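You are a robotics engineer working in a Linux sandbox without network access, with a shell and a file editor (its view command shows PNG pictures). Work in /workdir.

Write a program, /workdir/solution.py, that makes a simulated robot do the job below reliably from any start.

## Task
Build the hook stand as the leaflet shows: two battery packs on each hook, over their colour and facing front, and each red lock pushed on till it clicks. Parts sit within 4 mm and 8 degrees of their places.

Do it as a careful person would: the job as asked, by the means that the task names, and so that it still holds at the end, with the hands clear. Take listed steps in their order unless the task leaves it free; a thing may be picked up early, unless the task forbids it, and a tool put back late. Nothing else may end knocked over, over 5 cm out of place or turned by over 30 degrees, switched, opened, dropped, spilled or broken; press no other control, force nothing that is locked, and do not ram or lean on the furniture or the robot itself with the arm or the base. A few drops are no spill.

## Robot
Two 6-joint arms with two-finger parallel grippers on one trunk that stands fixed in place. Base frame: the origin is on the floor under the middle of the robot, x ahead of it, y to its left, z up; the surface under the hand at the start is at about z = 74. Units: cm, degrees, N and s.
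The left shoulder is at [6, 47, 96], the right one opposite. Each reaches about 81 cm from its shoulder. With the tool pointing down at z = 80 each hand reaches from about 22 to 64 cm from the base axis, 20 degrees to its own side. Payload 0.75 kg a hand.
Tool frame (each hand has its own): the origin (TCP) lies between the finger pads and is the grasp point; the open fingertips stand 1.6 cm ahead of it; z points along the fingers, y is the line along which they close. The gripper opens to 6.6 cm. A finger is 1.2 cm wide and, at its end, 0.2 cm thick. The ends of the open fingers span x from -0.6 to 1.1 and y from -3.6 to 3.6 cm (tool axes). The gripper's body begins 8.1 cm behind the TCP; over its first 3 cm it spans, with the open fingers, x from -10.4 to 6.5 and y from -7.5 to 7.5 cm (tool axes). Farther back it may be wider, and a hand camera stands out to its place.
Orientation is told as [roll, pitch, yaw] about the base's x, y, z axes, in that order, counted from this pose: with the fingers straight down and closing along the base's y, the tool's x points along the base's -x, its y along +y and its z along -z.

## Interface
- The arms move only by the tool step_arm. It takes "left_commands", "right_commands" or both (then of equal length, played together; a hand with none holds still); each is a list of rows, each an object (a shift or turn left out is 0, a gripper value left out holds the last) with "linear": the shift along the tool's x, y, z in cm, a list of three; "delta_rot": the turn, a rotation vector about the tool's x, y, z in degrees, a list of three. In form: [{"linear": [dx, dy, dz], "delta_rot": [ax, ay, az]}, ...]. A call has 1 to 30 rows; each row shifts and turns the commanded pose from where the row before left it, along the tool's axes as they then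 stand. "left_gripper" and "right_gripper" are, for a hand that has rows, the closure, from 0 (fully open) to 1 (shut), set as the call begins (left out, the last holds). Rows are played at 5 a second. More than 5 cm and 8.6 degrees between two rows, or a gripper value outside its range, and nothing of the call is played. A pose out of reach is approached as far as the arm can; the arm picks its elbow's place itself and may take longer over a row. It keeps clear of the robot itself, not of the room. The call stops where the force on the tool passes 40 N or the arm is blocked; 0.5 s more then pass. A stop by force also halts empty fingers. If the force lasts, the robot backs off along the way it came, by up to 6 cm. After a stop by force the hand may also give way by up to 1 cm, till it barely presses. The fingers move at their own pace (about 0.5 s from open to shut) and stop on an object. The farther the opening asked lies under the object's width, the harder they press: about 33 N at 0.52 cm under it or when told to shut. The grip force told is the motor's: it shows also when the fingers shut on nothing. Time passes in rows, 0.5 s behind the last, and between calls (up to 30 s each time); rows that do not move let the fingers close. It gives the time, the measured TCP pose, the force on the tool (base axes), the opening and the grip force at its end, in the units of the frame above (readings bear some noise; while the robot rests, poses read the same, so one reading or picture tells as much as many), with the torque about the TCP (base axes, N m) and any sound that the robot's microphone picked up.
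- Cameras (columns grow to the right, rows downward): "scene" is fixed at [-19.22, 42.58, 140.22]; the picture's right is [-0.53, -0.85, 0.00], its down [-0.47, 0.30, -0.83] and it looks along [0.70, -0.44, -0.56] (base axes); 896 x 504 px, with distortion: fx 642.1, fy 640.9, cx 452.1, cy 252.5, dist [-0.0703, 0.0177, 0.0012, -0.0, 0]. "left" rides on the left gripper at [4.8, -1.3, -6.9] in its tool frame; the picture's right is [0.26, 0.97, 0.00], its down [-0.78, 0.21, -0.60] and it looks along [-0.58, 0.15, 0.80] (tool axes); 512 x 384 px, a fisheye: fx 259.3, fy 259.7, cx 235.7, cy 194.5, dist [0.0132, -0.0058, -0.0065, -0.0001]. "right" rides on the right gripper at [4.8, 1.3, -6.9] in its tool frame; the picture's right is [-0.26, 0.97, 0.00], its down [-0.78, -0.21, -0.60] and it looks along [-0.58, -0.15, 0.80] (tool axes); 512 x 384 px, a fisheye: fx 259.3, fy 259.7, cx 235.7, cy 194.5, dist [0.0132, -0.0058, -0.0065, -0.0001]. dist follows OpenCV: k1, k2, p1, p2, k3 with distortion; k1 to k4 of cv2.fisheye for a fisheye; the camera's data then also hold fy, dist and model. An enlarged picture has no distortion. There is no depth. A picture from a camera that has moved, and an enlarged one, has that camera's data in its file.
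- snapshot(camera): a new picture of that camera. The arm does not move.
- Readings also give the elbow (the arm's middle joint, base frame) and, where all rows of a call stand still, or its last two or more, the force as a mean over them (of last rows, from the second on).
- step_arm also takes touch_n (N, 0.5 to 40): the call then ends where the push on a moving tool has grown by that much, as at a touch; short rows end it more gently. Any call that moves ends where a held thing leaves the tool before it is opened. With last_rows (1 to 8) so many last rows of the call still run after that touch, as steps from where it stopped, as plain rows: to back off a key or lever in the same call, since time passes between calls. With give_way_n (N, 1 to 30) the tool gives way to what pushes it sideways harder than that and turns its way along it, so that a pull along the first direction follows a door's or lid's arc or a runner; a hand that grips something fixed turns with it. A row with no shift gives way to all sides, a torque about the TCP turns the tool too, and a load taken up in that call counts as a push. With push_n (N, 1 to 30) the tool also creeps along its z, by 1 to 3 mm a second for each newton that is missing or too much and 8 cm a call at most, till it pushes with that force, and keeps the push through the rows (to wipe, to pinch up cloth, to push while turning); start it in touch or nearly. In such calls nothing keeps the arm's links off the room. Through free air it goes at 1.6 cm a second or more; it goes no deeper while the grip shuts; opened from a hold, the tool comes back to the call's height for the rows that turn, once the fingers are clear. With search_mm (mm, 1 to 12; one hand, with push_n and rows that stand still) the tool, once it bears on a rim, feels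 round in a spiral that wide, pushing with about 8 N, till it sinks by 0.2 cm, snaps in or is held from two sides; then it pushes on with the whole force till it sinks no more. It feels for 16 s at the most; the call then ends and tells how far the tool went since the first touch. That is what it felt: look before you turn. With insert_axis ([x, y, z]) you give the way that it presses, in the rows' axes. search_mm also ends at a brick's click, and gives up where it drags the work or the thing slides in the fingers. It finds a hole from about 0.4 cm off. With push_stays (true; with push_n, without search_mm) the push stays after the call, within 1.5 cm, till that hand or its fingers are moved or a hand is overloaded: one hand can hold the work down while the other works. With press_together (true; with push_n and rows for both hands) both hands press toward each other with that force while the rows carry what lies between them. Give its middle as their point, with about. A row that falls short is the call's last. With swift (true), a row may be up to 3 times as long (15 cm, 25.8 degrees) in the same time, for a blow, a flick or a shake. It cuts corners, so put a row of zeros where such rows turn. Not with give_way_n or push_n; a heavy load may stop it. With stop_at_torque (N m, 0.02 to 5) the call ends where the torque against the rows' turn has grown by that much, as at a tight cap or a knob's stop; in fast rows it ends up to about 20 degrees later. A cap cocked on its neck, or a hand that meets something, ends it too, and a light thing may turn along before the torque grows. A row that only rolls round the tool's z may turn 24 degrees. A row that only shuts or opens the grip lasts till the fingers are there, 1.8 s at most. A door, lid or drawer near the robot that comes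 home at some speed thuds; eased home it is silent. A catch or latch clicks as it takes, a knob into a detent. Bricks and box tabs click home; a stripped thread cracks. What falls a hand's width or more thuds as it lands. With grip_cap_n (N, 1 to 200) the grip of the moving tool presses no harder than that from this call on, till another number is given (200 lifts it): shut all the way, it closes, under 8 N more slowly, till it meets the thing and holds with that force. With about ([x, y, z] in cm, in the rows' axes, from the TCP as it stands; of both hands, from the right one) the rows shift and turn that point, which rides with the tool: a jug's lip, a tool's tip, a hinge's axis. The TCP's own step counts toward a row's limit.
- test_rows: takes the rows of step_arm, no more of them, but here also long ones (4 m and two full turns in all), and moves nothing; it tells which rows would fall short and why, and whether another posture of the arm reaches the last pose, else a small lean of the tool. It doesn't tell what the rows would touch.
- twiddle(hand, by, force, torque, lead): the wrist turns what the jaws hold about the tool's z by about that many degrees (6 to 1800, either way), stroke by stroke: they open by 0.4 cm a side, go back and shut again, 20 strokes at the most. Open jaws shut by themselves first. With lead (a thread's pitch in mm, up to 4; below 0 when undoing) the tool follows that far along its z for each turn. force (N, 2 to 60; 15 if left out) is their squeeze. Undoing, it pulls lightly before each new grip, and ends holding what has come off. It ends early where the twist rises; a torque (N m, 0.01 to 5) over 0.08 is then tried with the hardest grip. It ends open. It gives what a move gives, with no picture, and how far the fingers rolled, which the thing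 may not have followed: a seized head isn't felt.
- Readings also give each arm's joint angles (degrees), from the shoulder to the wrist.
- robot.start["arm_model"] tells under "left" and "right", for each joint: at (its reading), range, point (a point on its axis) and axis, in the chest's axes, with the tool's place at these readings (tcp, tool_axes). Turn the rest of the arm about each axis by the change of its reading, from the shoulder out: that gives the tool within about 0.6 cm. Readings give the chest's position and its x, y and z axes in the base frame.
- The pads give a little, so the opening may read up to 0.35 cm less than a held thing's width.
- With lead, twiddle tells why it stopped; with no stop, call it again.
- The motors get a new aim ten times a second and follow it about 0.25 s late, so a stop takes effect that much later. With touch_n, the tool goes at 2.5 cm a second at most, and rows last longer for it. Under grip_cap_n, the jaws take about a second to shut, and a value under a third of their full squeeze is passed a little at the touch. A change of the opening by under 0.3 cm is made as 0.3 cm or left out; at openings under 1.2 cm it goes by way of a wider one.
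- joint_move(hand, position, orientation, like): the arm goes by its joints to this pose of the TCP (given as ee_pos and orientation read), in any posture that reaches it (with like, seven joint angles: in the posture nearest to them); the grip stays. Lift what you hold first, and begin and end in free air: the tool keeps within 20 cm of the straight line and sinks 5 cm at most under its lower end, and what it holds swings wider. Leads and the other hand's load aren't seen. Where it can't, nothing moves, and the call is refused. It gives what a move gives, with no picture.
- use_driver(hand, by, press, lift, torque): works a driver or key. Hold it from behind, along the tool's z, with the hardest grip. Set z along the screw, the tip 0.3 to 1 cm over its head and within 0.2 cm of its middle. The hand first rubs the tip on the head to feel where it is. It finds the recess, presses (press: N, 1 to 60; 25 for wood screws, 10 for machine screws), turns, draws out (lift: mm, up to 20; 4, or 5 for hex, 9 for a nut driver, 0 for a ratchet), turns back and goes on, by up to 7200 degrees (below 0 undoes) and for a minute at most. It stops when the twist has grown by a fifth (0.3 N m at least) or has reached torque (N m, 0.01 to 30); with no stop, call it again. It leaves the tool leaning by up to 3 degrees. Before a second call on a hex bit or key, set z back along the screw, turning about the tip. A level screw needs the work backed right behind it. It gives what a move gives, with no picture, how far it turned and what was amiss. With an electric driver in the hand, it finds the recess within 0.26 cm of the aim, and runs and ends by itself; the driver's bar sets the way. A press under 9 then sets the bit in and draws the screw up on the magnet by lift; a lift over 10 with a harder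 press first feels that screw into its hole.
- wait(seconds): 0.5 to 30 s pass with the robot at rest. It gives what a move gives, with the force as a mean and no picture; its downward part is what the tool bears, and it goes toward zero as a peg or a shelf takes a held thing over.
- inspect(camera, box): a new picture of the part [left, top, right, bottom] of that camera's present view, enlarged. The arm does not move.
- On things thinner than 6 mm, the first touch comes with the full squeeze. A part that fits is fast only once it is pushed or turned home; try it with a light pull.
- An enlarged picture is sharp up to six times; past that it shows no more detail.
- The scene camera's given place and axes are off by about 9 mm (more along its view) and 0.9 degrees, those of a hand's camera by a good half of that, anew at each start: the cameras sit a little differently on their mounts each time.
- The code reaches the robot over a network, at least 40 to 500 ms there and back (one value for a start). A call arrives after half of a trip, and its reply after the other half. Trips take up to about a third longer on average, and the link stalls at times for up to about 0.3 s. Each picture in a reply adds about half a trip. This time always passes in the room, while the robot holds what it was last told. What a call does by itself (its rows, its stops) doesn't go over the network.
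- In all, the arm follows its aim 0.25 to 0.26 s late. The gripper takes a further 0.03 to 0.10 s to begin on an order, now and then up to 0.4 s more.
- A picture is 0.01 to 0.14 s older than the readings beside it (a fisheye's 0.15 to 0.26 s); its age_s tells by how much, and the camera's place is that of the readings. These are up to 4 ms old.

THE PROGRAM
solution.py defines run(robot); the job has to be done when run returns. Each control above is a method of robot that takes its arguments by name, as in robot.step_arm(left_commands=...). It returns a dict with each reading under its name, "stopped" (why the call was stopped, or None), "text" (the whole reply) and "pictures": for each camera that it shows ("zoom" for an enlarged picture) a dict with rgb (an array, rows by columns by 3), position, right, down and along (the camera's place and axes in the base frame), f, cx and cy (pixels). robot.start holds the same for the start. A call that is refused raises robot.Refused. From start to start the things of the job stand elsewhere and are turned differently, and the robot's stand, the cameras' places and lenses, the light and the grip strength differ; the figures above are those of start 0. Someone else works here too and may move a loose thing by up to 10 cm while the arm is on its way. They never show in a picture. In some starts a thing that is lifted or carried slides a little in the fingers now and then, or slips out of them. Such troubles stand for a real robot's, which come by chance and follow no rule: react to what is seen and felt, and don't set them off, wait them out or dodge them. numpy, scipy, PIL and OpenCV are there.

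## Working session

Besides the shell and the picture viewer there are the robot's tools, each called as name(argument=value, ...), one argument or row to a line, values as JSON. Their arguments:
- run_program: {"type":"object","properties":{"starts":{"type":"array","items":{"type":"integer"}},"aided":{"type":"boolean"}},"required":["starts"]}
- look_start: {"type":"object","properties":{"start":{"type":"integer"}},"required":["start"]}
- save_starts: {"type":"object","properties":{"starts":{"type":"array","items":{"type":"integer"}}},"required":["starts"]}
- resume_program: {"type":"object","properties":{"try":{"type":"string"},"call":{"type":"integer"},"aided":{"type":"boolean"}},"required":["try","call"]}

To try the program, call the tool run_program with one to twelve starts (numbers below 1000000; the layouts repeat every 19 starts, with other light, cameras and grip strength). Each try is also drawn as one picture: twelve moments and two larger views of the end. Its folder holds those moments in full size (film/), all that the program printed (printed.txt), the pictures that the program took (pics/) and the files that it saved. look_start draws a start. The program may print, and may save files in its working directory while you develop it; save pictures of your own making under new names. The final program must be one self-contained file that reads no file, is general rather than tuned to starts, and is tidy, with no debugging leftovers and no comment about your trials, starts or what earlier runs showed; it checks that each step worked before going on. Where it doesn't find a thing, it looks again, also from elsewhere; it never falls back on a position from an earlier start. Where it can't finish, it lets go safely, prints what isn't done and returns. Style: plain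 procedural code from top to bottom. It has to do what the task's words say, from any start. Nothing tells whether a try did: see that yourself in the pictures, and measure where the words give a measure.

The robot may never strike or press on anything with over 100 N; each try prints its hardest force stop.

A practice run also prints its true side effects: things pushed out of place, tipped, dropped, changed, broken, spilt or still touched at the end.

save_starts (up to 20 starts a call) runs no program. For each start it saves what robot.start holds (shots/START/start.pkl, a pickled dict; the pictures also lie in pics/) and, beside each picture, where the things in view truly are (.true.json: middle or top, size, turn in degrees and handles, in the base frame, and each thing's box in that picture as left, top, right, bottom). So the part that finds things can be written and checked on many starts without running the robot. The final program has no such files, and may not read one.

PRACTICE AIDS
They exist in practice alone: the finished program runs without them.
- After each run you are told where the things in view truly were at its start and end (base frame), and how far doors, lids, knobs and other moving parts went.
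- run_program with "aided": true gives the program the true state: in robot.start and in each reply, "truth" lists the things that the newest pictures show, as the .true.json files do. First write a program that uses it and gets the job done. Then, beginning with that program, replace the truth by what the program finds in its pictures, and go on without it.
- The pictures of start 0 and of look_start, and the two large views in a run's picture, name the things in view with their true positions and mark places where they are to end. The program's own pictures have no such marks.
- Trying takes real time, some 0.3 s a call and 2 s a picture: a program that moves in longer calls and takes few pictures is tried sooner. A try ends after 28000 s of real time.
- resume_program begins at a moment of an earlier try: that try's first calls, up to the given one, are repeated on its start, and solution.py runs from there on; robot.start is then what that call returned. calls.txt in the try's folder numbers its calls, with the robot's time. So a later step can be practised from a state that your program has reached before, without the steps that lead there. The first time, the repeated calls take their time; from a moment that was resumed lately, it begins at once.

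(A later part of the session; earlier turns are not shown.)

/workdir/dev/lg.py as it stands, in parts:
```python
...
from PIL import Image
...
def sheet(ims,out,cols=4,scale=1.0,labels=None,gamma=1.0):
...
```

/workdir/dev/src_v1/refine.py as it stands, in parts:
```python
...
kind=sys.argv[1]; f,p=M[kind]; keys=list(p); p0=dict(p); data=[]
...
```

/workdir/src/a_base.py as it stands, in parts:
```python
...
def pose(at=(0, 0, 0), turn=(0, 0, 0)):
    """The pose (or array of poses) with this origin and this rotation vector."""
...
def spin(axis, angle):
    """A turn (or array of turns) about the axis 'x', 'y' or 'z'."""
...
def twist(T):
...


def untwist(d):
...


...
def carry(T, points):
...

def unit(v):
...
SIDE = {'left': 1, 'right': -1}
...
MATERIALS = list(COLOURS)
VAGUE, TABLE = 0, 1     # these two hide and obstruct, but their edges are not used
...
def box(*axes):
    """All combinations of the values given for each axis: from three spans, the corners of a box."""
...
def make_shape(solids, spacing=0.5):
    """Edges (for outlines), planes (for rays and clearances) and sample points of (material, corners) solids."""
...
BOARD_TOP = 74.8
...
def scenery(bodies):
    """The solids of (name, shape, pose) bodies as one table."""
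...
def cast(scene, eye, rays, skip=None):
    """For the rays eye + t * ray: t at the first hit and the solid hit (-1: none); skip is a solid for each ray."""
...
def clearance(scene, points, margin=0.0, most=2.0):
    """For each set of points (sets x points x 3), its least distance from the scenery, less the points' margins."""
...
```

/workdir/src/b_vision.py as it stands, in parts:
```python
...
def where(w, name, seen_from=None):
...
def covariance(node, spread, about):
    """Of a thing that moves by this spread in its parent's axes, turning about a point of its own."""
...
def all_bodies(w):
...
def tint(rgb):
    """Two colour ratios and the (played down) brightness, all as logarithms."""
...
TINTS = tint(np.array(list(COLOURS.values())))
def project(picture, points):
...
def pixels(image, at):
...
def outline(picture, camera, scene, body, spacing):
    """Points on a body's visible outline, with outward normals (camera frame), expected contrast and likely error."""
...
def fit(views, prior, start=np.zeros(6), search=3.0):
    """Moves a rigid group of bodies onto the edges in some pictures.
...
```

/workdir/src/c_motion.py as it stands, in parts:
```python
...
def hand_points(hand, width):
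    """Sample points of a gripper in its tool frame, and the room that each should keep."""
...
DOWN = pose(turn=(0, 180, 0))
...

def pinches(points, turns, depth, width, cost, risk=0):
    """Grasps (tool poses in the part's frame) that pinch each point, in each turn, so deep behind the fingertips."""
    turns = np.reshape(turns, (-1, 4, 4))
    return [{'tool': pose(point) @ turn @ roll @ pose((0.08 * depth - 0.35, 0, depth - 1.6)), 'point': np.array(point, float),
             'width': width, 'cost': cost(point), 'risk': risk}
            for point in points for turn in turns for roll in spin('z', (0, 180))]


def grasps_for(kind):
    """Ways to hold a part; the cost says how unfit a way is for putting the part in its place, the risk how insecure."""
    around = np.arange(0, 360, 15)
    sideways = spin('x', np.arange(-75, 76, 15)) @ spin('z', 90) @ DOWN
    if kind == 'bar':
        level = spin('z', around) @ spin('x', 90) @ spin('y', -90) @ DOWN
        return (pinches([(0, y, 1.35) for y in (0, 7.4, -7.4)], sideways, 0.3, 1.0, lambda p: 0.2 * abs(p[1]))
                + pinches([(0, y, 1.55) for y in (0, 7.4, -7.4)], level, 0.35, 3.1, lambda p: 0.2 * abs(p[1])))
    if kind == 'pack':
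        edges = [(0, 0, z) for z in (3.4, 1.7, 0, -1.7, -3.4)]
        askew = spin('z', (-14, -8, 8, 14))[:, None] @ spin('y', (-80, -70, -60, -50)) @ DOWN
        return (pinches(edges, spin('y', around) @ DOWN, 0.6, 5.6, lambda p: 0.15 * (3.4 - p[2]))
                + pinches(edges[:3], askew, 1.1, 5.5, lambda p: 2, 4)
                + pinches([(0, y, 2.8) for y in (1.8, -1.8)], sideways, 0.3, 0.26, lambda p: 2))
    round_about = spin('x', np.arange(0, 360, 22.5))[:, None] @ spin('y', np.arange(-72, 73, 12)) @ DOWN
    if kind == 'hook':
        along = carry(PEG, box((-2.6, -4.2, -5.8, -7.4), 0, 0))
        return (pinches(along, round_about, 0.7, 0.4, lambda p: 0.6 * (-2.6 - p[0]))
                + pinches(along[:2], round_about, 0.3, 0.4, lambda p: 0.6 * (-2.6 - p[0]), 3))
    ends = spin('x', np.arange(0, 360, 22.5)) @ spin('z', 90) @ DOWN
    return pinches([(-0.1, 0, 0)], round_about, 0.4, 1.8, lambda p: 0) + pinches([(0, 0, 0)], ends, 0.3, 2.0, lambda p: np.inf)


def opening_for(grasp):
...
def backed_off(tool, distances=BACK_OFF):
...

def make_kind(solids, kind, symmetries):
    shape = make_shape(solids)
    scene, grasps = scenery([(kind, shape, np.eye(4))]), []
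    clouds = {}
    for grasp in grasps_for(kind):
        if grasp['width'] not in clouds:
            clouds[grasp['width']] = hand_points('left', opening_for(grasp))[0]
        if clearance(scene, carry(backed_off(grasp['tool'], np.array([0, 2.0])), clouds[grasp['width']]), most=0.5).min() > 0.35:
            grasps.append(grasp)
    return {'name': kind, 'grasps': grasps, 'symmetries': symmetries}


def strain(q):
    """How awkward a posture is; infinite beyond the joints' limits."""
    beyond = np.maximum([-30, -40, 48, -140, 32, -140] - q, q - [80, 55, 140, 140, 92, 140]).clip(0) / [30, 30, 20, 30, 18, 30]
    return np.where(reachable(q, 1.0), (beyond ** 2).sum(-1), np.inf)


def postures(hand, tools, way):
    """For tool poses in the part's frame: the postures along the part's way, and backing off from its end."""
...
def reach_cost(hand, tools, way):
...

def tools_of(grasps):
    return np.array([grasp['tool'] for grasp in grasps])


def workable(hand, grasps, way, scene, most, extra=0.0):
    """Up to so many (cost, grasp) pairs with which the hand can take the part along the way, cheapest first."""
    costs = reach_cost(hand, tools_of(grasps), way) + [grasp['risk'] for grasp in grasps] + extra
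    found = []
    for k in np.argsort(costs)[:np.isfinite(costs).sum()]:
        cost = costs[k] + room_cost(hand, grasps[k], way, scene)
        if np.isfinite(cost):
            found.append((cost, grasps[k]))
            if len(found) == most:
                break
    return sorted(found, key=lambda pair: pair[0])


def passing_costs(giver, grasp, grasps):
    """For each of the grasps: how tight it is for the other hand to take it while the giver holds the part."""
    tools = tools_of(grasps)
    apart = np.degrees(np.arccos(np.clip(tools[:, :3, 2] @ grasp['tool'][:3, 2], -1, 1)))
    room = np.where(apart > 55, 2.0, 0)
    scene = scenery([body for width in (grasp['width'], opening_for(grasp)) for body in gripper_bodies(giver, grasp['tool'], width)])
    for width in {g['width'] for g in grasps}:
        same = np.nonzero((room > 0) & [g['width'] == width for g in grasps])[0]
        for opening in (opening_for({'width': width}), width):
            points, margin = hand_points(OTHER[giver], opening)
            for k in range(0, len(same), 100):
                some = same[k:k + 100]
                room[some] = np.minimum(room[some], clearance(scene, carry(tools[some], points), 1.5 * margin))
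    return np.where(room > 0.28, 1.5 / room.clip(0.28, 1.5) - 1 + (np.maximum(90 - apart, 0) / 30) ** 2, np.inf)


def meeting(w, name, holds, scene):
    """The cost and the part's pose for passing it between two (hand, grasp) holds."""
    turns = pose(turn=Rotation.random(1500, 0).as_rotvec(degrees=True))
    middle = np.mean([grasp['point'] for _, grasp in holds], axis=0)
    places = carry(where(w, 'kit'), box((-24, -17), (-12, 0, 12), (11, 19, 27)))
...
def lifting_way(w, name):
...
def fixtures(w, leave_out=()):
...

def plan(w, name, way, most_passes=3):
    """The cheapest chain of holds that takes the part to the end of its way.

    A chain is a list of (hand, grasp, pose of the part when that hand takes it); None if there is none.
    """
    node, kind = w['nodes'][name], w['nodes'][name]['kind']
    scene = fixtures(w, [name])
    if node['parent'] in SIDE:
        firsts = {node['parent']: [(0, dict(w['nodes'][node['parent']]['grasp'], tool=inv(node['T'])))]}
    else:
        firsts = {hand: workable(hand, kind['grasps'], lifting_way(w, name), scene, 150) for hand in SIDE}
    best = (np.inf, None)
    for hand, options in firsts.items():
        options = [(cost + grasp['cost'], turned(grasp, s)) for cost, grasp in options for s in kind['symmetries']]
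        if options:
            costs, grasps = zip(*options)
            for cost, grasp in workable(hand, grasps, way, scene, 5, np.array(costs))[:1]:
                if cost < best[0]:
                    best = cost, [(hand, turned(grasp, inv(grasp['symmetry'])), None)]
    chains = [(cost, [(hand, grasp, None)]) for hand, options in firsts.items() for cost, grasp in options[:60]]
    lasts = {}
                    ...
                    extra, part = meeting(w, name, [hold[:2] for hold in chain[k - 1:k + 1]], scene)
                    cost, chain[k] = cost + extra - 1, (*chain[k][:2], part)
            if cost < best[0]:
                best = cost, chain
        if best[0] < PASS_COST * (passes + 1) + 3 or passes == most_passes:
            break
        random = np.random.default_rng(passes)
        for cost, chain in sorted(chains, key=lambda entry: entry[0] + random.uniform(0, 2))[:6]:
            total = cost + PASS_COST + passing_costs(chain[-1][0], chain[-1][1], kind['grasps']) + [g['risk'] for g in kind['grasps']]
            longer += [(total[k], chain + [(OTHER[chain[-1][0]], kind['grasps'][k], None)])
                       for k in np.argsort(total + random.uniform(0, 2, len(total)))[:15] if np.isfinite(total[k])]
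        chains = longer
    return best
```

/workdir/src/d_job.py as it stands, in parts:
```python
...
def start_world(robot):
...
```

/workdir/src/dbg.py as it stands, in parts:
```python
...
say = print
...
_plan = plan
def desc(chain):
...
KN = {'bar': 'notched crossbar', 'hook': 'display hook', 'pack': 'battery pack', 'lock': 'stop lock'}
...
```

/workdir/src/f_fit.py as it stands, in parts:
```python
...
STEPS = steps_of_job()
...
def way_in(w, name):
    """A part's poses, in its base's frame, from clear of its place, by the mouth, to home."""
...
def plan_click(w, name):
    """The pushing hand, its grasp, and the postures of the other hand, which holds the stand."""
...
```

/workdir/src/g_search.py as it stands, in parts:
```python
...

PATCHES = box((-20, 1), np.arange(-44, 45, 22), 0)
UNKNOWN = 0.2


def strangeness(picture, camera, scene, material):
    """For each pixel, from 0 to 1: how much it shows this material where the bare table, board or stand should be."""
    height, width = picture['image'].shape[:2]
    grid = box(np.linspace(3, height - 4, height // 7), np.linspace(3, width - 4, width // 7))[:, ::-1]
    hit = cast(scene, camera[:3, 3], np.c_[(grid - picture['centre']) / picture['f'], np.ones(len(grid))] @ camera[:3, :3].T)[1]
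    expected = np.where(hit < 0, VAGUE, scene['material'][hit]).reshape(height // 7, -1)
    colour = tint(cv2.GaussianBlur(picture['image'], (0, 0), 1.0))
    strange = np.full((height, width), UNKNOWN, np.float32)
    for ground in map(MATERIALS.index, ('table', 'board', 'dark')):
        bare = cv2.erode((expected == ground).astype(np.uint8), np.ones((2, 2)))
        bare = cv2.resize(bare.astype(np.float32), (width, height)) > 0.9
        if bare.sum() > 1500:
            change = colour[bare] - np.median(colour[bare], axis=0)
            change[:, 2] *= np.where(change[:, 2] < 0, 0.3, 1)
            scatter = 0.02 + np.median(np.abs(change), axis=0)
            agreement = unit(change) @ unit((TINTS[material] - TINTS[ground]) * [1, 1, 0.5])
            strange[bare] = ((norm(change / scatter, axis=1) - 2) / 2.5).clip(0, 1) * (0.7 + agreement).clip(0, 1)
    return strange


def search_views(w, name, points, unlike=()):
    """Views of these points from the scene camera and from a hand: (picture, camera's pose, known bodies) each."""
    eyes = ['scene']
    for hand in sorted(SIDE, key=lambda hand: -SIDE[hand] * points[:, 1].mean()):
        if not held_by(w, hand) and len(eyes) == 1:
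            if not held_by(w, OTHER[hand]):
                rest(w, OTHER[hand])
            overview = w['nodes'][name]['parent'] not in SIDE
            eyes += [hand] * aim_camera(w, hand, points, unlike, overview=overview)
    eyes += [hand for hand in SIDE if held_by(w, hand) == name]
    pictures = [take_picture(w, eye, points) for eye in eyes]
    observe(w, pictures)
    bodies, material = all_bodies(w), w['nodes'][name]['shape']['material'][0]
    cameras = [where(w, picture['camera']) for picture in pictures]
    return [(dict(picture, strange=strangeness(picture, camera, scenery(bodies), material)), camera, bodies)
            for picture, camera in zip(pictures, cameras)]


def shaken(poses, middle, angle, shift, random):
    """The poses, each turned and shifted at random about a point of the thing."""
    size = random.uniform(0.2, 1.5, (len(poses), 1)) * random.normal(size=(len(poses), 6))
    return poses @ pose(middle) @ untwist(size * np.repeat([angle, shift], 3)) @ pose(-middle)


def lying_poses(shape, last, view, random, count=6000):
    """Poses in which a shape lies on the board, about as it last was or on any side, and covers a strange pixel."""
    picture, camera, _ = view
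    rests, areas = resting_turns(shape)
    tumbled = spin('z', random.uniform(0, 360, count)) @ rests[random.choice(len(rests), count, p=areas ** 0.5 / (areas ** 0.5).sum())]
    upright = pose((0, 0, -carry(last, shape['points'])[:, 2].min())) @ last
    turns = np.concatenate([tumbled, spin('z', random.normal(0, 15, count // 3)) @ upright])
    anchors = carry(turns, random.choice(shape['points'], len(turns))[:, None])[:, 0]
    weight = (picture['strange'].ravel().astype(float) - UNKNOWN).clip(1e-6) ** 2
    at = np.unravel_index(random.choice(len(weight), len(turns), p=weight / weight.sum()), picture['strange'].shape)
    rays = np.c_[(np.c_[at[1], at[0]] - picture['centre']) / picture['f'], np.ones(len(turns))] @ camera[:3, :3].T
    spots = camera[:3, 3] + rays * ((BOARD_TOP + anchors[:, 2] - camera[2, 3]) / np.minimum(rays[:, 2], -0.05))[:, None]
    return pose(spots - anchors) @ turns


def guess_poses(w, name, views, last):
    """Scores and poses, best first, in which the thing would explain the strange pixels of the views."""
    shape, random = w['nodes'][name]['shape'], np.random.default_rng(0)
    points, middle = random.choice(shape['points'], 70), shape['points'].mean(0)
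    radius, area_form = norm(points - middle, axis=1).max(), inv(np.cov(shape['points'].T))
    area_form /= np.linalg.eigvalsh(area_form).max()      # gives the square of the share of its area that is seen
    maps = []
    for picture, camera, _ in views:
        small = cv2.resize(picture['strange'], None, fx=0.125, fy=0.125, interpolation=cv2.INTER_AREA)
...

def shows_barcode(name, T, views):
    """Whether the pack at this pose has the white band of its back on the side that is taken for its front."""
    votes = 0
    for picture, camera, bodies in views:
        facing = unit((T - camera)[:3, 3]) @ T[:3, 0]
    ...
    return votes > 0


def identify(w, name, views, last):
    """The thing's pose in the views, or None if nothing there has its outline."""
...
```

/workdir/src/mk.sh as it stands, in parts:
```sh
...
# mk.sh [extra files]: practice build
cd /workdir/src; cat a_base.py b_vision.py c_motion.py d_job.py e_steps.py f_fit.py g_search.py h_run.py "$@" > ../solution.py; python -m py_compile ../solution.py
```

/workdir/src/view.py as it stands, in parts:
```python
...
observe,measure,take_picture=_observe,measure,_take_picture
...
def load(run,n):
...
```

View /tmp/a.png

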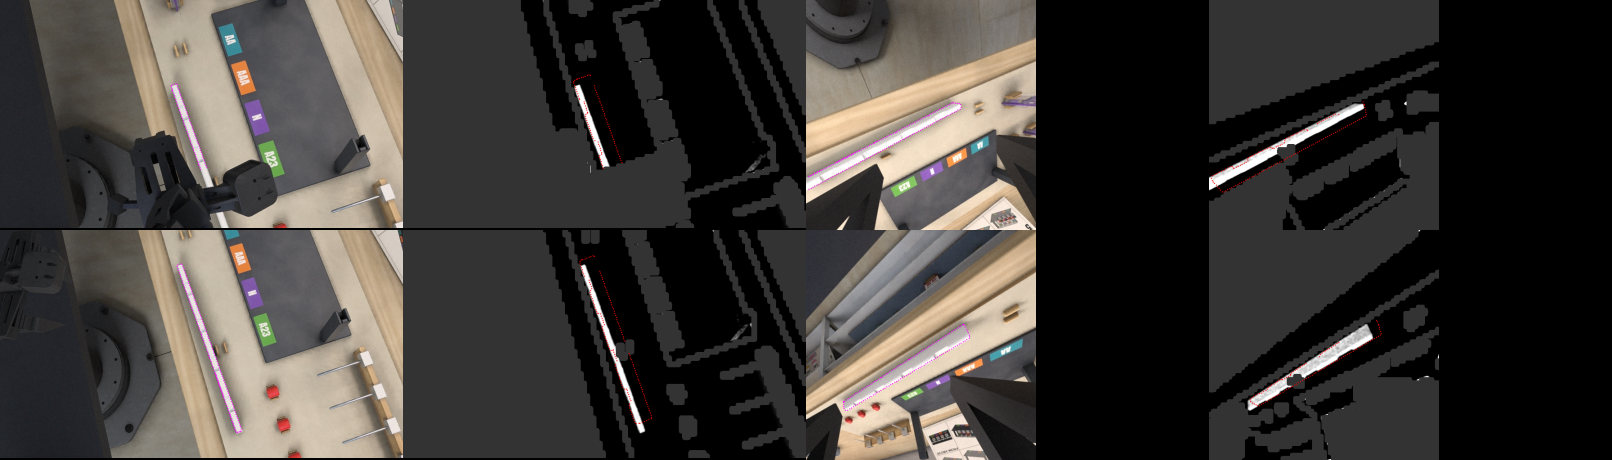

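```bash
cd /workdir/src; cp g_search.py /workdir/dev/g_search_v1.py; python - <<'E'
s=open('g_search.py').read()
a=s.index('PATCHES = '); b=s.index('def search_views')
s=s[:a]+'''PATCHES = box((-20, 1), np.arange(-44, 45, 22), 0)
GROUNDS = [MATERIALS.index(material) for material in ('table', 'board', 'dark')]


def compare_with_ground(picture, camera, scene, material):
    """Two maps of a picture: the depth of the known things, and each pixel's strangeness.

    That is 1 where the pixel shows this material instead of the ground, -1 where it shows the ground, else about 0.
    """
    height, width = picture['image'].shape[:2]
    grid = box(np.linspace(3, height - 4, height // 7), np.linspace(3, width - 4, width // 7))[:, ::-1]
    depth, hit = cast(scene, camera[:3, 3], np.c_[(grid - picture['centre']) / picture['f'], np.ones(len(grid))] @ camera[:3, :3].T)

    def all_over(cells):
        cells = cv2.erode(cells.reshape(height // 7, -1).astype(np.uint8), np.ones((2, 2)))
        return cv2.resize(cells.astype(np.float32), (width, height)) > 0.9

    expected = np.where(hit < 0, VAGUE, scene['material'][hit])
    colour, strange = tint(cv2.GaussianBlur(picture['image'], (0, 0), 1.0)), np.zeros((height, width), np.float32)
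    unsure = all_over(np.isin(expected, [VAGUE, *GROUNDS]) & np.isin(scene['owner'][hit], ('kit', 'stand')))
    least = np.ones((height, width), np.float32)
    for ground in GROUNDS:
        bare = all_over(expected == ground)
        if bare.sum() > 1500:
            some = colour[bare][::5]
            off = norm(some - TINTS[ground], axis=1)
            usual = np.median(some[off <= np.percentile(off, 70)], axis=0)
            change = colour - usual
            change[..., 2] *= np.where(change[..., 2] < 0, 0.3, 1)
            scatter = 0.02 + np.minimum(np.median(np.abs(change[bare][::5]), axis=0), 0.03)
            differs = ((norm(change / scatter, axis=2) - 2) / 2.5).clip(0, 1)
            agrees = (0.7 + unit(change) @ unit((TINTS[material] - TINTS[ground]) * [1, 1, 0.5])).clip(0, 1)
            value = differs * (1 + agrees) - 1
            strange[bare], least, unsure = value[bare], np.minimum(least, value), unsure & ~bare
    strange[unsure] = 0.5 * least[unsure]
    depth = cv2.resize(np.minimum(depth, 500).reshape(height // 7, -1).astype(np.float32), (width, height))
    return {'depth': depth, 'strange': strange}


'''+s[b:]
s=s.replace("dict(picture, strange=strangeness(picture, camera, scenery(bodies), material))","dict(picture, **compare_with_ground(picture, camera, scenery(bodies), material))")
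s=s.replace("""    weight = (picture['strange'].ravel().astype(float) - UNKNOWN).clip(1e-6) ** 2""","""    weight = picture['strange'].ravel().astype(float).clip(1e-6) ** 3""")
a=s.index('def guess_poses'); b=s.index('def shows_barcode')
s=s[:a]+'''def inner_points(shape, random, count=80):
    """Points spread through the parts of a shape that have its own colour."""
    low, high = shape['corners'].min(1), shape['corners'].max(1)
    areas = np.sort(high - low)[:, 1:].prod(1) * (shape['material'] != VAGUE)
    solid = random.choice(len(areas), 2 * count, p=areas / areas.sum())
    points = random.uniform(low[solid], high[solid])
    return points[(np.einsum('npk,nk->np', shape['planes'][solid, :, :3], points) + shape['planes'][solid, :, 3]).max(1) < 0][:count]


def strangeness_at(view, image, points):
    """A map's values at sets of points (base frame); zero at those that are hidden or outside the picture."""
    picture, camera, _ = view
    points = carry(inv(camera), points)
    at = project(picture, points)
    seen = ((at > 0) & (at < image.shape[::-1])).all(2) & (points[..., 2] < pixels(picture['depth'], at) + 1.5)
    return pixels(image, at) * seen


def guess_poses(w, name, views, last):
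    """Scores and poses, best first, in which the thing would explain the strange pixels of the views."""
    shape, random = w['nodes'][name]['shape'], np.random.default_rng(0)
    points, middle = inner_points(shape, random), shape['points'].mean(0)
    radius, area_form = norm(points - middle, axis=1).max(), inv(np.cov(points.T))
    area_form /= np.linalg.eigvalsh(area_form).max()      # gives the square of the share of its area that is seen
    maps = []
    for picture, camera, _ in views:
        small = cv2.resize(picture['strange'].clip(0), None, fx=0.125, fy=0.125, interpolation=cv2.INTER_AREA)
        around = cv2.GaussianBlur(small, (0, 0), 0.125 * min(radius, 5) * picture['f'] / norm((last - camera)[:3, 3]))
        lonely = (1 - 1.3 * cv2.resize(around, picture['strange'].shape[::-1])).clip(0)
        maps.append(cv2.GaussianBlur(picture['strange'] * np.where(picture['strange'] > 0, lonely, 0.6).astype(np.float32), (0, 0), 1.5))
    poses = [last[None], shaken(np.tile(last, (1500, 1, 1)), middle, 25, 1.5, random)]
    if w['nodes'][name]['parent'] not in SIDE:
        poses += [lying_poses(shape, last, view, random) for view in views]
    poses = np.concatenate(poses)
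    arms = np.sqrt(np.var(points, axis=0).sum() - np.var(points, axis=0))
    for step in (1.0, 1.0, 0.8, 0.6, 0.5, 0.4, 0.3, 0.2, 0.1):
        score = np.zeros(len(poses))
        for view, image in zip(views, maps):
            covered = np.concatenate([strangeness_at(view, image, carry(some, points)).mean(1) for some in np.array_split(poses, 4)])
            sight = unit((inv(poses) @ view[1])[:, :3, 3])
            score += covered * (((sight @ area_form) * sight).sum(1) + 0.05) ** 0.35
        centres = carry(poses, middle[None])[:, 0]
        score -= 0.5 * (BOARD_TOP - 0.9 - carry(poses, points)[..., 2].min(1)).clip(0)
        order = np.argsort(-score)
        niche = np.round(np.c_[centres / 3, poses[:, :3, :2].reshape(-1, 6) / 0.7])[order]
        best = order[np.sort(np.unique(niche, axis=0, return_index=True)[1])][:150]
        score, kept = score[best], poses[best]
        angles = step * np.minimum(np.degrees(0.5 / arms), 20)
        poses = np.concatenate([kept, shaken(np.repeat(kept, 20, 0), middle, angles, step * 0.6, random)])
    return score, kept


def plausibility(w, name, T):
    """Near 1 if a loose thing at this pose rests on something; less if it floats, sinks in or stands on its head."""
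    node = w['nodes'][name]
    if node['parent'] in SIDE:
        return 1
    gap = clearance(fixtures(w), carry(T, node['shape']['points'])[None])[0]
    return (0.5 + 0.5 / (1 + (gap / 0.4) ** 2)) * (0.3 if name == 'crossbar' and T[2, 2] < -0.7 else 1)


def fit_anew(w, name, views, starts):
    """Fits the thing to the views from each starting pose; returns the best merit, support and pose."""
    shape, best = w['nodes'][name]['shape'], (0, 0, None)
    spread, inner = np.var(shape['points'], axis=0), inner_points(shape, np.random.default_rng(0), 300)
    turns = np.minimum(np.degrees(0.4 / np.sqrt(spread.sum() - spread)), 10)
    slack = covariance({'T': np.eye(4)}, np.r_[turns, 0.4, 0.4, 0.4], shape['points'].mean(0))
    prior = np.kron(np.ones((len(views), len(views))) + 0.02 * np.eye(len(views)), slack)
    for T in starts:
        result = fit([(picture, camera, [(name, shape, T)], bodies) for picture, camera, bodies in views], prior, search=2.0)
        if result:
            T = T @ untwist(result['twist'].mean(0))
            values = np.hstack([strangeness_at(view, view[0]['strange'], carry(T, inner)[None]) for view in views])
            evidence = values.sum() / (np.abs(values).sum() + 10)
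            merit = (result['support'] - 0.5) * result['points'] ** 0.5 * (1 + evidence) / 2 * plausibility(w, name, T)
            if merit > best[0] and evidence > -0.1:
                best = merit, result['support'], T, evidence
    return best


'''+s[b:]
s=s.replace("size * np.repeat([angle, shift], 3)","size * np.r_[np.broadcast_to(angle, 3), shift, shift, shift]")
open('g_search.py','w').write(s)
E
cat > /tmp/t6.py <<'E'
import sys; sys.path.insert(0,'/workdir/src')
from view import *
def views_of(run,name,N,lose=True):
    V=[]
    for n in N:
        w,pic=load(run,n); w['nodes'][name]['lost']=True; observe(w,[pic]); B=all_bodies(w); cam=where(w,pic['camera'])
        V.append((dict(pic,**compare_with_ground(pic,cam,scenery(B),w['nodes'][name]['shape']['material'][0])),cam,B))
    return w,V
def draw(w,name,V,G,T):
    ims=[]
    for pic,cam,B in V:
        im=pic['rgb'].copy(); st=cv2.cvtColor((pic['strange']*127+127).astype(np.uint8),cv2.COLOR_GRAY2RGB)
        for TT,col,I in ((G,(255,0,0),st),(T,(255,0,255),im)):
            if TT is None: continue
            b=(name,w['nodes'][name]['shape'],TT); o=outline(pic,cam,scenery(B+[b]),b,5)
            if o:
                for p in project(pic,o[0]).round().astype(int): cv2.circle(I,tuple(map(int,p)),1,col,-1)
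        ims+=[im,st]
    return ims
def err(w,name,T,V):
    if T is None: return 'NONE'
    node=w['nodes'][name]; P=node['shape']['points']; est=carry(T,((P.min(0)+P.max(0))/2)[None])[0]
    c=[t for v in V for t in v[0]['truth'] or [] if t['name']==KN[node['kind']['name']]]
    if not c: return 'at %s x %s z %s'%(est,T[:3,0].round(1),T[:3,2].round(1))
    t=min(c,key=lambda t:norm(est-t['centre'])); return 'err %s x %s z %s (%s %s)'%(est-t['centre'],T[:3,0].round(1),T[:3,2].round(1),t.get('yaw'),t.get('tilt'))
def case(run,name,N):
    w,V=views_of(run,name,N); last=where(w,name); t=time.time(); s,P=guess_poses(w,name,V,last)
    say(run,name,N,'guess %.2f'%s[0],err(w,name,P[0],V)); T=identify(w,name,V,last); say('      ->',err(w,name,T,V),'%.1fs'%(time.time()-t)); return draw(w,name,V,P[0],T)
if __name__=='__main__':
    sheet(case(sys.argv[1],sys.argv[2],list(map(int,sys.argv[3:]))),'/tmp/a.png',4,float(os.environ.get('S',0.6)))
E
cat > /tmp/t9.py <<'E'
import sys; sys.path.insert(0,'/tmp')
from t6 import *
C=[('022_start%d'%s,'crossbar',[11,12]) for s in (20,22,27,32,37,24)]+[('022_start%d'%s,'crossbar',[13,14,12]) for s in (20,22,27,32,37)]+[('021_start28','crossbar',[11,12])]
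C+=[('022_start27','green pack 2',[391,392]),('022_start27','green pack 2',[393,394,392]),('022_start24','lock 1',[476,477]),('022_start24','lock 1',[478,479,477]),('022_start24','hook 2',[125,126,127]),('022_start24','hook 2',[135,136,137])]
for k,c in enumerate(C):
    if len(sys.argv)<2 or k%2==int(sys.argv[1]): case(*c)
E
cd /workdir; export OMP_NUM_THREADS=1; python /tmp/t9.py 0 > /tmp/o0 2>&1 & python /tmp/t9.py 1 > /tmp/o1 2>&1; wait; cat /tmp/o0 /tmp/o1 | sed 's/  */ /g' | cut -c1-150
```

```text
022_start20 crossbar [11, 12] guess 0.49 err [ 0.38 -0.07 -0.4 ] x [1. 0. 0.2] z [-0.2 0. 1. ] (-90.0 0)
 identify crossbar 2.9 0.96 2.9 0.96 ev 0.94 [ -0.02 -2.87 -0.41 -19.82 -5.86 -0.15]
 -> err [ 0.07 -0.27 -0.01] x [ 1. -0. 0.] z [-0. -0. 1.] (-90.0 0) 2.0s
022_start27 crossbar [11, 12] guess 0.72 err [0.37 0.83 0.19] x [-0.5 0.1 0.8] z [-0.8 0.1 -0.6] (-101.0 100)
 identify crossbar 3.1 0.92 4.7 0.96 ev 0.97 [-149.99 13.07 86.23 -26.15 -8.8 1.16]
 -> err [-0.27 -0.43 0.37] x [ 0.5 -0.1 -0.9] z [-0.8 0.2 -0.5] (-101.0 100) 2.1s
022_start37 crossbar [11, 12] guess 0.68 err [0.52 0.39 0.47] x [ 1. -0.1 -0.2] z [-0.2 0. -1. ] (-97.0 0)
 identify crossbar 4.8 0.92 4.9 0.93 ev 0.92 [ 0.12 -1.48 -7.41 -24.26 -8.61 0.03]
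 -> err [0.53 0.1 0.1 ] x [ 1. -0.1 0. ] z [-0. -0. 1.] (-97.0 0) 1.9s
022_start20 crossbar [13, 14, 12] guess 0.98 err [0.32 0.38 0.09] x [-1. -0. -0.1] z [-0.1 -0. 1. ] (-90.0 0)
 identify crossbar 4.4 0.94 4.4 0.94 ev 0.89 [ 0.18 -0.59 -0.43 -19.95 -5.67 -0.14]
 -> err [-0. -0.09 0.01] x [ 1. -0. 0.] z [-0. -0. 1.] (-90.0 0) 3.1s
022_start27 crossbar [13, 14, 12] guess 1.52 err [0.38 0.3 0.01] x [-0.3 0. 0.9] z [-0.9 0.2 -0.3] (-101.0 100)
 identify crossbar 5.5 0.91 5.5 0.91 ev 0.98 [-127.06 10.01 114.78 -25.88 -8.65 0. ]
 -> err [-0.21 -0.26 -0.16] x [ 0.1 0. -1. ] z [-1. 0.2 -0.1] (-101.0 100) 3.1s
022_start37 crossbar [13, 14, 12] guess 0.74 err [ 0.67 -0.09 -0.18] x [ 1. -0.1 -0.2] z [-0.2 0. -1. ] (-97.0 0)
 identify crossbar 5.5 0.96 5.6 0.96 ev 0.88 [ -0.09 -1. -7.36 -24.3 -8.53 0.03]
 -> err [0.5 0.19 0.1 ] x [ 1. -0.1 0. ] z [-0. 0. 1.] (-97.0 0) 3.1s
022_start27 green pack 2 [391, 392] guess 1.14 err [ 0.16 0.01 -1.11] x [ 0.1 -0.2 1. ] z [-0.4 -0.9 -0.1] (156.0 90)
 identify green pack 2 2.3 0.83 3.5 0.95 ev 0.98 [-83.51 -65.4 -93.67 -15.49 9.34 1.3 ]
 -> err [-0.02 -0.74 0.17] x [-0.2 0.1 1. ] z [ 0.4 0.9 -0. ] (156.0 90) 1.5s
022_start24 lock 1 [476, 477] guess 1.24 err [-0.64 0.17 -0.08] x [-0.5 -0.8 0.2] z [-0.9 0.5 -0.1] (-28.0 90)
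 identify lock 1 2.9 0.99 2.9 0.99 ev 0.98 [-54.12 90.02 -86.4 -7.79 15.05 1.51]
 -> err [-0.63 0.18 -0.17] x [0.4 0.9 0. ] z [ 0.9 -0.4 -0. ] (-28.0 90) 1.4s
022_start24 hook 2 [125, 126, 127] guess 0.88 err [ 3.14 -1.14 -8.56] x [-0.9 0.1 -0.3] z [-0.1 -1. 0. ] (113.0 33)
 identify hook 2 3.5 0.73 3.5 0.73 ev 0.79 [ 74.76 31.67 -144.39 -32.33 -50.95 23.1 ]
 -> err [-0.07 0.18 0.25] x [-0.6 -0. -0.8] z [-0.7 -0.4 0.5] (113.0 33) 2.3s
022_start22 crossbar [11, 12] guess 0.66 err [-0.68 0.21 -0.25] x [-1. -0.1 0.3] z [0.3 0. 1. ] (93.0 0)
 identify crossbar 4.0 0.98 4.7 0.98 ev 0.97 [ 0.95 0.36 -176.98 -22.09 -10.79 -0.05]
 -> err [-0.71 0.16 0.02] x [-1. -0.1 -0. ] z [-0. -0. 1.] (93.0 0) 1.9s
022_start32 crossbar [11, 12] guess 0.92 err [ 0.92 1.44 -0.07] x [-0.4 0.1 0.9] z [-0.9 0.1 -0.4] (80.0 100)
 identify crossbar 4.2 0.93 4.3 0.96 ev 0.98 [-134.44 10.08 106.58 -26.06 7.98 0.11]
 -> err [ 0.17 0.17 -0.2 ] x [ 0.2 -0. -1. ] z [-1. 0.2 -0.2] (80.0 100) 1.9s
022_start24 crossbar [11, 12] guess 0.76 err [-0.31 -0.88 0.31] x [-1. -0. 0.1] z [-0.1 -0. -1. ] (-90.0 0)
 identify crossbar 3.5 0.95 3.5 0.95 ev 0.97 [ -1.96 0.23 179.91 -19.96 -0.07 -0.1 ]
 -> err [-0.3 0.06 -0.05] x [-1. -0. -0.] z [-0. 0. 1.] (-90.0 0) 1.7s
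022_start22 crossbar [13, 14, 12] guess 1.37 err [-0.71 0.53 -0.13] x [-1. -0.1 0.3] z [0.2 0. 1. ] (93.0 0)
 identify crossbar 5.6 0.96 5.7 0.96 ev 0.99 [ -0.44 -2.07 2.96 -22.02 -10.64 -0.06]
 -> err [-0.68 0.33 0.01] x [1. 0.1 0. ] z [-0. 0. 1.] (93.0 0) 2.9s
022_start32 crossbar [13, 14, 12] guess 1.20 err [ 0.52 -0.02 -0.27] x [-0. 0. -1.] z [ 1. -0.2 -0. ] (80.0 100)
 identify crossbar 6.3 0.95 6.3 0.96 ev 0.98 [ -7.67 -101.45 -9.24 -26.05 7.81 0.25]
 -> err [ 0.18 -0. -0.03] x [-0.2 0. 1. ] z [-1. 0.2 -0.2] (80.0 100) 3.0s
021_start28 crossbar [11, 12] guess 0.58 err [-41.9 4.14 3.05] x [-0.6 0.3 0.7] z [-0.8 -0. -0.7] (-89.0 0)
 -> NONE 1.7s
022_start27 green pack 2 [393, 394, 392] guess 1.88 err [-0.04 -0.74 -0.11] x [-0.1 -0.1 1. ] z [-0.4 -0.9 -0.1] (156.0 90)
 identify green pack 2 4.1 0.81 5.8 0.93 ev 0.99 [-83.16 -65.32 -93.97 -15.44 9.4 1.23]
 -> err [ 0.03 -0.68 0.1 ] x [-0.2 0.1 1. ] z [0.4 0.9 0. ] (156.0 90) 3.0s
022_start24 lock 1 [478, 479, 477] guess 2.10 err [-0.61 0.15 -0.12] x [-0.4 -0.9 -0. ] z [-0.9 0.4 0.3] (-28.0 90)
 identify lock 1 5.0 0.99 5.0 0.99 ev 0.99 [ 44.2 -72.51 -98.9 -7.81 15.09 1.52]
 -> err [-0.65 0.22 -0.17] x [ 0.5 0.9 -0. ] z [-0.8 0.4 0.3] (-28.0 90) 2.5s
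022_start24 hook 2 [135, 136, 137] guess 0.21 err [ 1.38 -0.3 -7.12] x [-0.9 -0.1 -0.5] z [-0.5 0.1 0.9] (131.0 46)
 identify hook 2 2.0 0.68 4.3 0.86 ev 0.57 [ 49.98 60.22 -137.28 -33.42 -50.3 23.72]
 -> err [-0.11 0.22 0.07] x [-0.7 -0.1 -0.7] z [-0.4 -0.8 0.5] (131.0 46) 2.5s
```

```bash
cd /workdir/src; cat /tmp/t2.py; python - <<'E'
s=open('c_motion.py').read()
a=s.index("    if kind == 'pack':\n        edges"); b=s.index("    round_about = ")
s=s[:a]+'''    if kind == 'pack':
        edges = [(0, 0, z) for z in (3.4, 1.7, 0, -1.7, -3.4)]
        return (pinches(edges, spin('y', around) @ DOWN, 0.6, 5.6, lambda p: 0.15 * (3.4 - p[2]))
                + pinches([(0, y, 2.8) for y in (1.8, -1.8)], sideways, 0.3, 0.26, lambda p: 2))
'''+s[b:]
s=s.replace('''        return (pinches(along, round_about, 0.7, 0.4, lambda p: 0.6 * (-2.6 - p[0]))
                + pinches(along[:2], round_about, 0.3, 0.4, lambda p: 0.6 * (-2.6 - p[0]), 3))
''','''        return pinches(along, round_about, 0.7, 0.4, lambda p: 0.6 * (-2.6 - p[0]))
''')
s=s.replace("def pinches(points, turns, depth, width, cost, risk=0):","def pinches(points, turns, depth, width, cost):")
s=s.replace("""             'width': width, 'cost': cost(point), 'risk': risk}""","""             'width': width, 'depth': depth, 'cost': cost(point)}""")
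s=s.replace('''the cost says how unfit a way is for putting the part in its place, the risk how insecure."""''','''the cost says how unfit a way is for putting the part in its place."""''')
a=s.index("def make_kind"); b=s.index("def strain")
s=s[:a]+'''def tools_of(grasps):
    return np.array([grasp['tool'] for grasp in grasps])


def free_of_part(shape, grasps):
    """Those of the grasps in which the open hand comes up to the part without touching it."""
    scene, kept = scenery([('part', shape, np.eye(4))]), []
    for width in sorted({grasp['width'] for grasp in grasps}):
        same = [grasp for grasp in grasps if grasp['width'] == width]
        points = hand_points('left', opening_for(same[0]))[0]
        for some in (same[k:k + 100] for k in range(0, len(same), 100)):
            room = [clearance(scene, carry(backed_off(tools_of(some), d), points), most=0.5) for d in (0, 2.0)]
            kept += itertools.compress(some, np.minimum(*room) > 0.3)
    return kept


def make_kind(solids, kind, symmetries):
    return {'name': kind, 'grasps': free_of_part(make_shape(solids), grasps_for(kind)), 'symmetries': symmetries}


def makeshifts(node):
    """Grasps for a part that lies awkwardly: shallow ones, and slanted ones in which it lines up as the pads shut."""
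    variants, ends = [], box(*zip(node['shape']['points'].min(0), node['shape']['points'].max(0)))
    slants = pose(turn=box((0, -12, 12, -24, 24), 0, (0, -12, 12, -24, 24)))
    angles = norm(twist(slants)[:, :3], axis=1)
    for grasp in node['kind']['grasps']:
        pinch = inv(grasp['tool'])[:3] @ np.r_[grasp['point'], 1]
        for short in (0, grasp['depth'] - 0.3) if grasp['depth'] > 0.5 else (0,):
            aligned = backed_off(grasp['tool'], short)
            tools = grasp['tool'] @ pose(pinch) @ slants @ pose(-pinch - [0, 0, short])
            swing = norm(carry(tools @ inv(aligned), ends) - ends, axis=2).max(1)
            risks = 1 + 8 * short + (angles / 14) ** 2 * (3 if grasp['width'] > 5 else 1) + swing ** 2 / 2
            variants += [dict(grasp, tool=tool, aligned=aligned, risk=risk) for tool, risk in zip(tools, risks) if 1 < risk < 9]
    return variants


'''+s[b:]
s=s.replace('''def tools_of(grasps):
    return np.array([grasp['tool'] for grasp in grasps])


def workable''','def workable')
s=s.replace("reach_cost(hand, tools_of(grasps), way) + [grasp['risk'] for grasp in grasps] + extra","reach_cost(hand, tools_of(grasps), way) + extra")
s=s.replace(" + [g['risk'] for g in kind['grasps']]\n","\n")
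open('c_motion.py','w').write(s)
E
sed -i "/node\['grasp'\].setdefault/d" dbg.py
cat > /tmp/t10.py <<'E'
import sys; sys.path.insert(0,'/workdir/src')
from view import *
w=start_world(Fake)
for n in ('crossbar','hook 1','teal pack 1','lock 1'):
    t=time.time(); v=makeshifts(w['nodes'][n]); t1=time.time(); say(n,len(w['nodes'][n]['kind']['grasps']),len(v),t1-t)
E
cd /workdir; python /tmp/t10.py
```

```text
import sys; sys.path.insert(0,'/workdir/src')
from view import *
from view import _plan
LAY={0:(35.8,-5),1:(35.8,10),2:(40.8,0),3:(40.8,-5),4:(35.8,0),5:(40.8,5),7:(35.8,5),8:(40.8,-10),9:(30.8,0),10:(40.8,10),11:(30.8,-5),14:(30.8,-10),15:(30.8,5),18:(45.8,5)}
for L in map(int,sys.argv[2:]):
    w=start_world(Fake); x0,y0=LAY[L]; w['nodes']['kit']['T']=pose((x0+20,y0,74.8)); say('layout',L,LAY[L])
    for name,(base,goal) in STEPS.items():
        if any(k in name for k in sys.argv[1].split(',')):
            t=time.time(); way=where(w,base)@way_in(w,name)
            cost,chain=_plan(w,name,way)
            say('  %-14s %.1fs cost %.1f %s'%(name,time.time()-t,cost,desc(chain)))
        w['nodes'][name].update(parent=base,T=goal)
        if 'click' in sys.argv[1] and 'lock' in name:
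            try: plan_click(w,name)
            except Setback as e: say(e)
crossbar 138 932 0.009727954864501953
hook 1 1274 37186 0.1720428466796875
teal pack 1 284 4072 0.04333686828613281
lock 1 448 10752 0.03334951400756836
```

```bash
cd /workdir/src; python - <<'E'
s=open('c_motion.py').read()
a=s.index("def free_of_part"); b=s.index("def make_kind")
s=s[:a]+'''def rough_room(hand, grasps, T, scene, every):
    """For each grasp on a part at the pose T: the open hand's clearance, judged by every so-manieth of its points."""
    room, widths = np.zeros(len(grasps)), np.array([opening_for(grasp) for grasp in grasps])
    for width in set(widths):
        points, same = hand_points(hand, width)[0][::every], np.nonzero(widths == width)[0]
        for some in np.array_split(same, len(same) // (100 * every) + 1):
            room[some] = clearance(scene, carry(T @ tools_of([grasps[k] for k in some]), points), most=0.5)
    return room


def free_of_part(shape, grasps):
    """Those of the grasps in which the open hand comes up to the part without touching it."""
    scene = scenery([('part', shape, np.eye(4))])
    farther = [dict(grasp, tool=backed_off(grasp['tool'], 2.0)) for grasp in grasps]
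    return list(itertools.compress(grasps, np.minimum(*[rough_room('left', g, np.eye(4), scene, 1) for g in (grasps, farther)]) > 0.3))


'''+s[b:]
s=s.replace('''    found = []
    for k in np.argsort(costs)[:np.isfinite(costs).sum()]:
        cost = costs[k] + room_cost''','''    order, found = np.argsort(costs)[:np.isfinite(costs).sum()], []
    for k in order[rough_room(hand, [grasps[k] for k in order], way[-1], scene, 4) > 0][:1500]:
        cost = costs[k] + room_cost''')
s=s.replace('''def plan(w, name, way, most_passes=3):
    """The cheapest chain of holds that takes the part to the end of its way.
''','''def first_holds(w, name, daring):
    """For each hand, (cost, grasp) pairs to begin with: the hold that it has, or grasps that lift the resting part."""
    node, scene, way = w['nodes'][name], fixtures(w, [name]), lifting_way(w, name)
    if node['parent'] in SIDE:
        return {node['parent']: [(0, dict(w['nodes'][node['parent']]['grasp'], tool=inv(node['T'])))]}
    if not daring:
        return {hand: workable(hand, node['kind']['grasps'], way, scene, 150) for hand in SIDE}
    grasps = makeshifts(node)
    options = {hand: workable(hand, grasps, way, scene, 100, np.array([grasp['risk'] for grasp in grasps])) for hand in SIDE}
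    return {hand: [(cost, dict(grasp, tool=grasp['aligned'], approach=grasp['tool'])) for cost, grasp in options[hand]
                   if free_of_part(node['shape'], [grasp])] for hand in SIDE}


def plan(w, name, way, firsts, most_passes=3):
    """The cost of the cheapest chain of holds that takes the part to the end of its way, and that chain.
''')
a=s.index("    node, kind = w['nodes'][name], w['nodes'][name]['kind']\n"); b=s.index("    best = (np.inf, None)\n    for hand, options in firsts")
s=s[:a]+"    kind, scene = w['nodes'][name]['kind'], fixtures(w, [name])\n"+s[b:]
open('c_motion.py','w').write(s)
E
cat > /tmp/t2.py <<'E'
import sys; sys.path.insert(0,'/workdir/src')
from view import *
from view import _plan
LAY={0:(35.8,-5),1:(35.8,10),2:(40.8,0),3:(40.8,-5),4:(35.8,0),5:(40.8,5),7:(35.8,5),8:(40.8,-10),9:(30.8,0),10:(40.8,10),11:(30.8,-5),14:(30.8,-10),15:(30.8,5),18:(45.8,5)}
BAR={1:(35.8,4.4,0),3:(38.7,-15.8,3),4:(31.7,-14.9,7),6:(31.7,-12.1,-9),7:(33.3,-.2,-4),10:(37.6,2.3,5),18:(41.6,-3.5,-7),9:(61.3,-9.4,1)}
def both(w,name,way):
    r=_plan(w,name,way,first_holds(w,name,False))
    if r[0]>12:
        d=_plan(w,name,way,first_holds(w,name,True))
        if d[0]<r[0]: return d[0],d[1],'DARING(%.1f) risk %.1f'%(r[0],d[1][0][1]['risk'])
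    return (*r,'')
if __name__=='__main__':
  for L in map(int,sys.argv[2:]):
    w=start_world(Fake); x0,y0=LAY[L]; w['nodes']['kit']['T']=pose((x0+20,y0,74.8)); say('layout',L,LAY[L])
    if L in BAR: bx,by,a=BAR[L]; w['nodes']['crossbar']['T']=inv(where(w,'kit'))@pose((bx,by,74.0 if L==9 else 74.8),(0,0,a))
    for name,(base,goal) in STEPS.items():
        if any(k in name for k in sys.argv[1].split(',')):
            t=time.time(); way=where(w,base)@way_in(w,name)
            cost,chain,note=both(w,name,way)
            if cost>float(os.environ.get('M',0)): say('  %-14s %.1fs cost %.1f %s %s'%(name,time.time()-t,cost,note,desc(chain)))
        w['nodes'][name].update(parent=base,T=goal)
        if 'click' in sys.argv[1] and 'lock' in name:
            try: plan_click(w,name)
            except Setback as e: say(e)
E
cd /workdir; export OMP_NUM_THREADS=1; M=10 python /tmp/t2.py bar,hook,pack,lock 9 8 18 3 1 14 15 > /tmp/o0 2>&1 & M=10 python /tmp/t2.py bar,hook,pack,lock 0 2 4 5 7 10 11 > /tmp/o1 2>&1; wait; cat /tmp/o0 /tmp/o1 | sed 's/  */ /g' | cut -c1-210
```

```text
layout 9 (30.8, 0)
 crossbar 0.0s cost inf NONE
layout 8 (40.8, -10)
 green pack 2 1.4s cost 10.2 DARING(inf) risk 3.4 l pt[0,1.8,2.8] z[0,-0.7,-0.7] y[1,0,0] > r pt[0,0,-1.7] z[1,0,-0.3] y[0,1,0] @[44,1,85]
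layout 18 (45.8, 5)
 green pack 2 0.7s cost 10.6 DARING(inf) risk 3.4 l pt[0,1.8,2.8] z[0,-0.7,-0.7] y[1,0,0] > r pt[0,0,-1.7] z[1,0,-0.3] y[0,1,0] @[42,4,85]
 lock 1 6.0s cost 10.2 r pt[0,0,0] z[0,0,-1] y[1,0,0] > l pt[-0.1,0,0] z[0.6,0,0.8] y[0,1,0] @[42,-7,86]
layout 3 (40.8, -5)
layout 1 (35.8, 10)
layout 14 (30.8, -10)
layout 15 (30.8, 5)
layout 0 (35.8, -5)
layout 2 (40.8, 0)
layout 4 (35.8, 0)
layout 5 (40.8, 5)
 hook 1 0.8s cost 10.6 r pt[-7.4,0,-1.4] z[0.4,0.3,-0.8] y[0,0.9,0.4] > l pt[-2.6,0,-1.5] z[0.2,-0.9,-0.4] y[0,0.4,0.9] @[47,2,89]
layout 7 (35.8, 5)
layout 10 (40.8, 10)
 hook 2 9.9s cost 14.1 r pt[-7.4,0,-1.4] z[0.4,0,-0.9] y[0,1,0] > l pt[-2.6,0,-1.5] z[-0.2,-1,0] y[0,0,1] @[37,2,90] > r pt[-5.8,0,-1.5] z[0.7,0.7,0] y[0,0,1] @[37,1,82]
layout 11 (30.8, -5)
```

```bash
cd /workdir; cat > /tmp/t8.py <<'E'
import sys; sys.path.insert(0,'/tmp')
from t2 import *
w=start_world(Fake); w['nodes']['kit']['T']=pose((50.8,0,74.8)); w['nodes']['crossbar']['T']=inv(where(w,'kit'))@pose((61.3,-9.4,74.0),(0,0,1))
name='crossbar'; node=w['nodes'][name]; G=makeshifts(node); way=lifting_way(w,name); sc=fixtures(w,[name])
c=reach_cost('right',tools_of(G),way); say(len(G),np.isfinite(c).sum())
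for k in np.argsort(c)[:14]:
    g=G[k]; T=way[-1]@g['tool']; q=postures('right',g['tool'],way); P,m=hand_points('right',opening_for(g))
    own={o:round(clearance({kk:v[sc['owner']==o] for kk,v in sc.items()},carry(T,P)[None])[0],2) for o in ('kit','stand')}
    say('%.1f risk %.1f'%(c[k],g['risk']),g['point'],T[:3,2],q[2].round(),own, carry(T,P)[np.argmin(clearance(sc,carry(T,P)[:,None]))]-[50.8,0,74.8])
E
python /tmp/t8.py
```

```text
932 91
0.1 risk 5.4 [ 0.   -7.4   1.35] [ 0.2   0.49 -0.85] [21. 57. 62. 34. 44. 92.] {'kit': np.float64(-0.7), 'stand': np.float64(2.0)} [ 16.33 -24.43   8.08]
0.1 risk 8.5 [ 0.   -7.4   1.35] [ 0.2   0.7  -0.69] [16. 58. 66. 60. 45. 70.] {'kit': np.float64(-1.02), 'stand': np.float64(2.0)} [ 16.34 -24.98   6.95]
0.1 risk 5.1 [ 0.   -7.4   1.35] [ 0.2   0.51 -0.84] [20. 57. 62. 36. 44. 78.] {'kit': np.float64(-0.9), 'stand': np.float64(2.0)} [ 16.76 -23.2    8.84]
0.1 risk 2.6 [ 0.   -7.4   1.35] [ 0.19  0.71 -0.68] [16. 59. 66. 62. 46. 57.] {'kit': np.float64(-1.17), 'stand': np.float64(2.0)} [ 16.62 -24.56   7.42]
0.1 risk 3.7 [0.   0.   1.35] [ 0.2   0.49 -0.85] [ 28.  64.  46.  28.  47. 105.] {'kit': np.float64(-0.58), 'stand': np.float64(0.17)} [ 16.2  -17.03   8.08]
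0.2 risk 2.9 [ 0.   -7.4   1.35] [ 0.2   0.26 -0.94] [ 26.  59.  53.  11.  52. 111.] {'kit': np.float64(-0.18), 'stand': np.float64(0.62)} [ 16.29 -22.21   9.82]
0.2 risk 4.0 [0.   0.   1.35] [ 0.2   0.51 -0.84] [27. 64. 47. 30. 47. 91.] {'kit': np.float64(-0.78), 'stand': np.float64(-0.03)} [ 16.63 -15.8    8.84]
0.2 risk 8.7 [ 0.   -7.4   1.35] [ 0.4   0.24 -0.88] [ 28.  52.  69.   3.  31. 118.] {'kit': np.float64(-0.38), 'stand': np.float64(-0.3)} [  3.6  -21.57   5.06]
0.2 risk 6.9 [0.   0.   1.35] [ 0.4   0.24 -0.88] [ 34.  60.  52.  -2.  39. 128.] {'kit': np.float64(-0.18), 'stand': np.float64(-0.09)} [ 9.27 -9.17 -0.29]
0.3 risk 7.4 [ 0.   -7.4   1.35] [ 0.38  0.71 -0.59] [17. 55. 79. 87. 35. 20.] {'kit': np.float64(-0.52), 'stand': np.float64(1.77)} [  8.91 -32.69  -1.32]
0.3 risk 4.9 [ 0.   -7.4   1.35] [ 0.19  0.86 -0.47] [13. 63. 66. 81. 54. 42.] {'kit': np.float64(-1.6), 'stand': np.float64(2.0)} [ 10.39 -34.87  -2.4 ]
0.3 risk 7.3 [0.   0.   1.35] [ 0.4   0.29 -0.87] [ 34.  60.  54.   2.  37. 113.] {'kit': np.float64(-0.18), 'stand': np.float64(-0.9)} [ -0.63 -15.68   7.29]
0.4 risk 5.5 [ 0.   -7.4   1.35] [ 0.4   0.5  -0.77] [22. 52. 76. 50. 24. 65.] {'kit': np.float64(-0.43), 'stand': np.float64(1.97)} [  3.55 -22.32   5.01]
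0.4 risk 5.8 [0.   7.4  1.35] [ 0.4   0.5  -0.77] [ 36.  67.  44.  19.  32. 106.] {'kit': np.float64(-0.37), 'stand': np.float64(-0.28)} [ 8.93 -2.64 -0.37]
```

```bash
cd /workdir; python src/view.py 021_start28 pre 0.8 2 1 11 2>&1 | tail -1; ls runs/021_start28/st
```

```text
001.pkl
002.pkl
003.pkl
004.pkl
005.pkl
006.pkl
007.pkl
008.pkl
009.pkl
010.pkl
011.pkl
012.pkl
```

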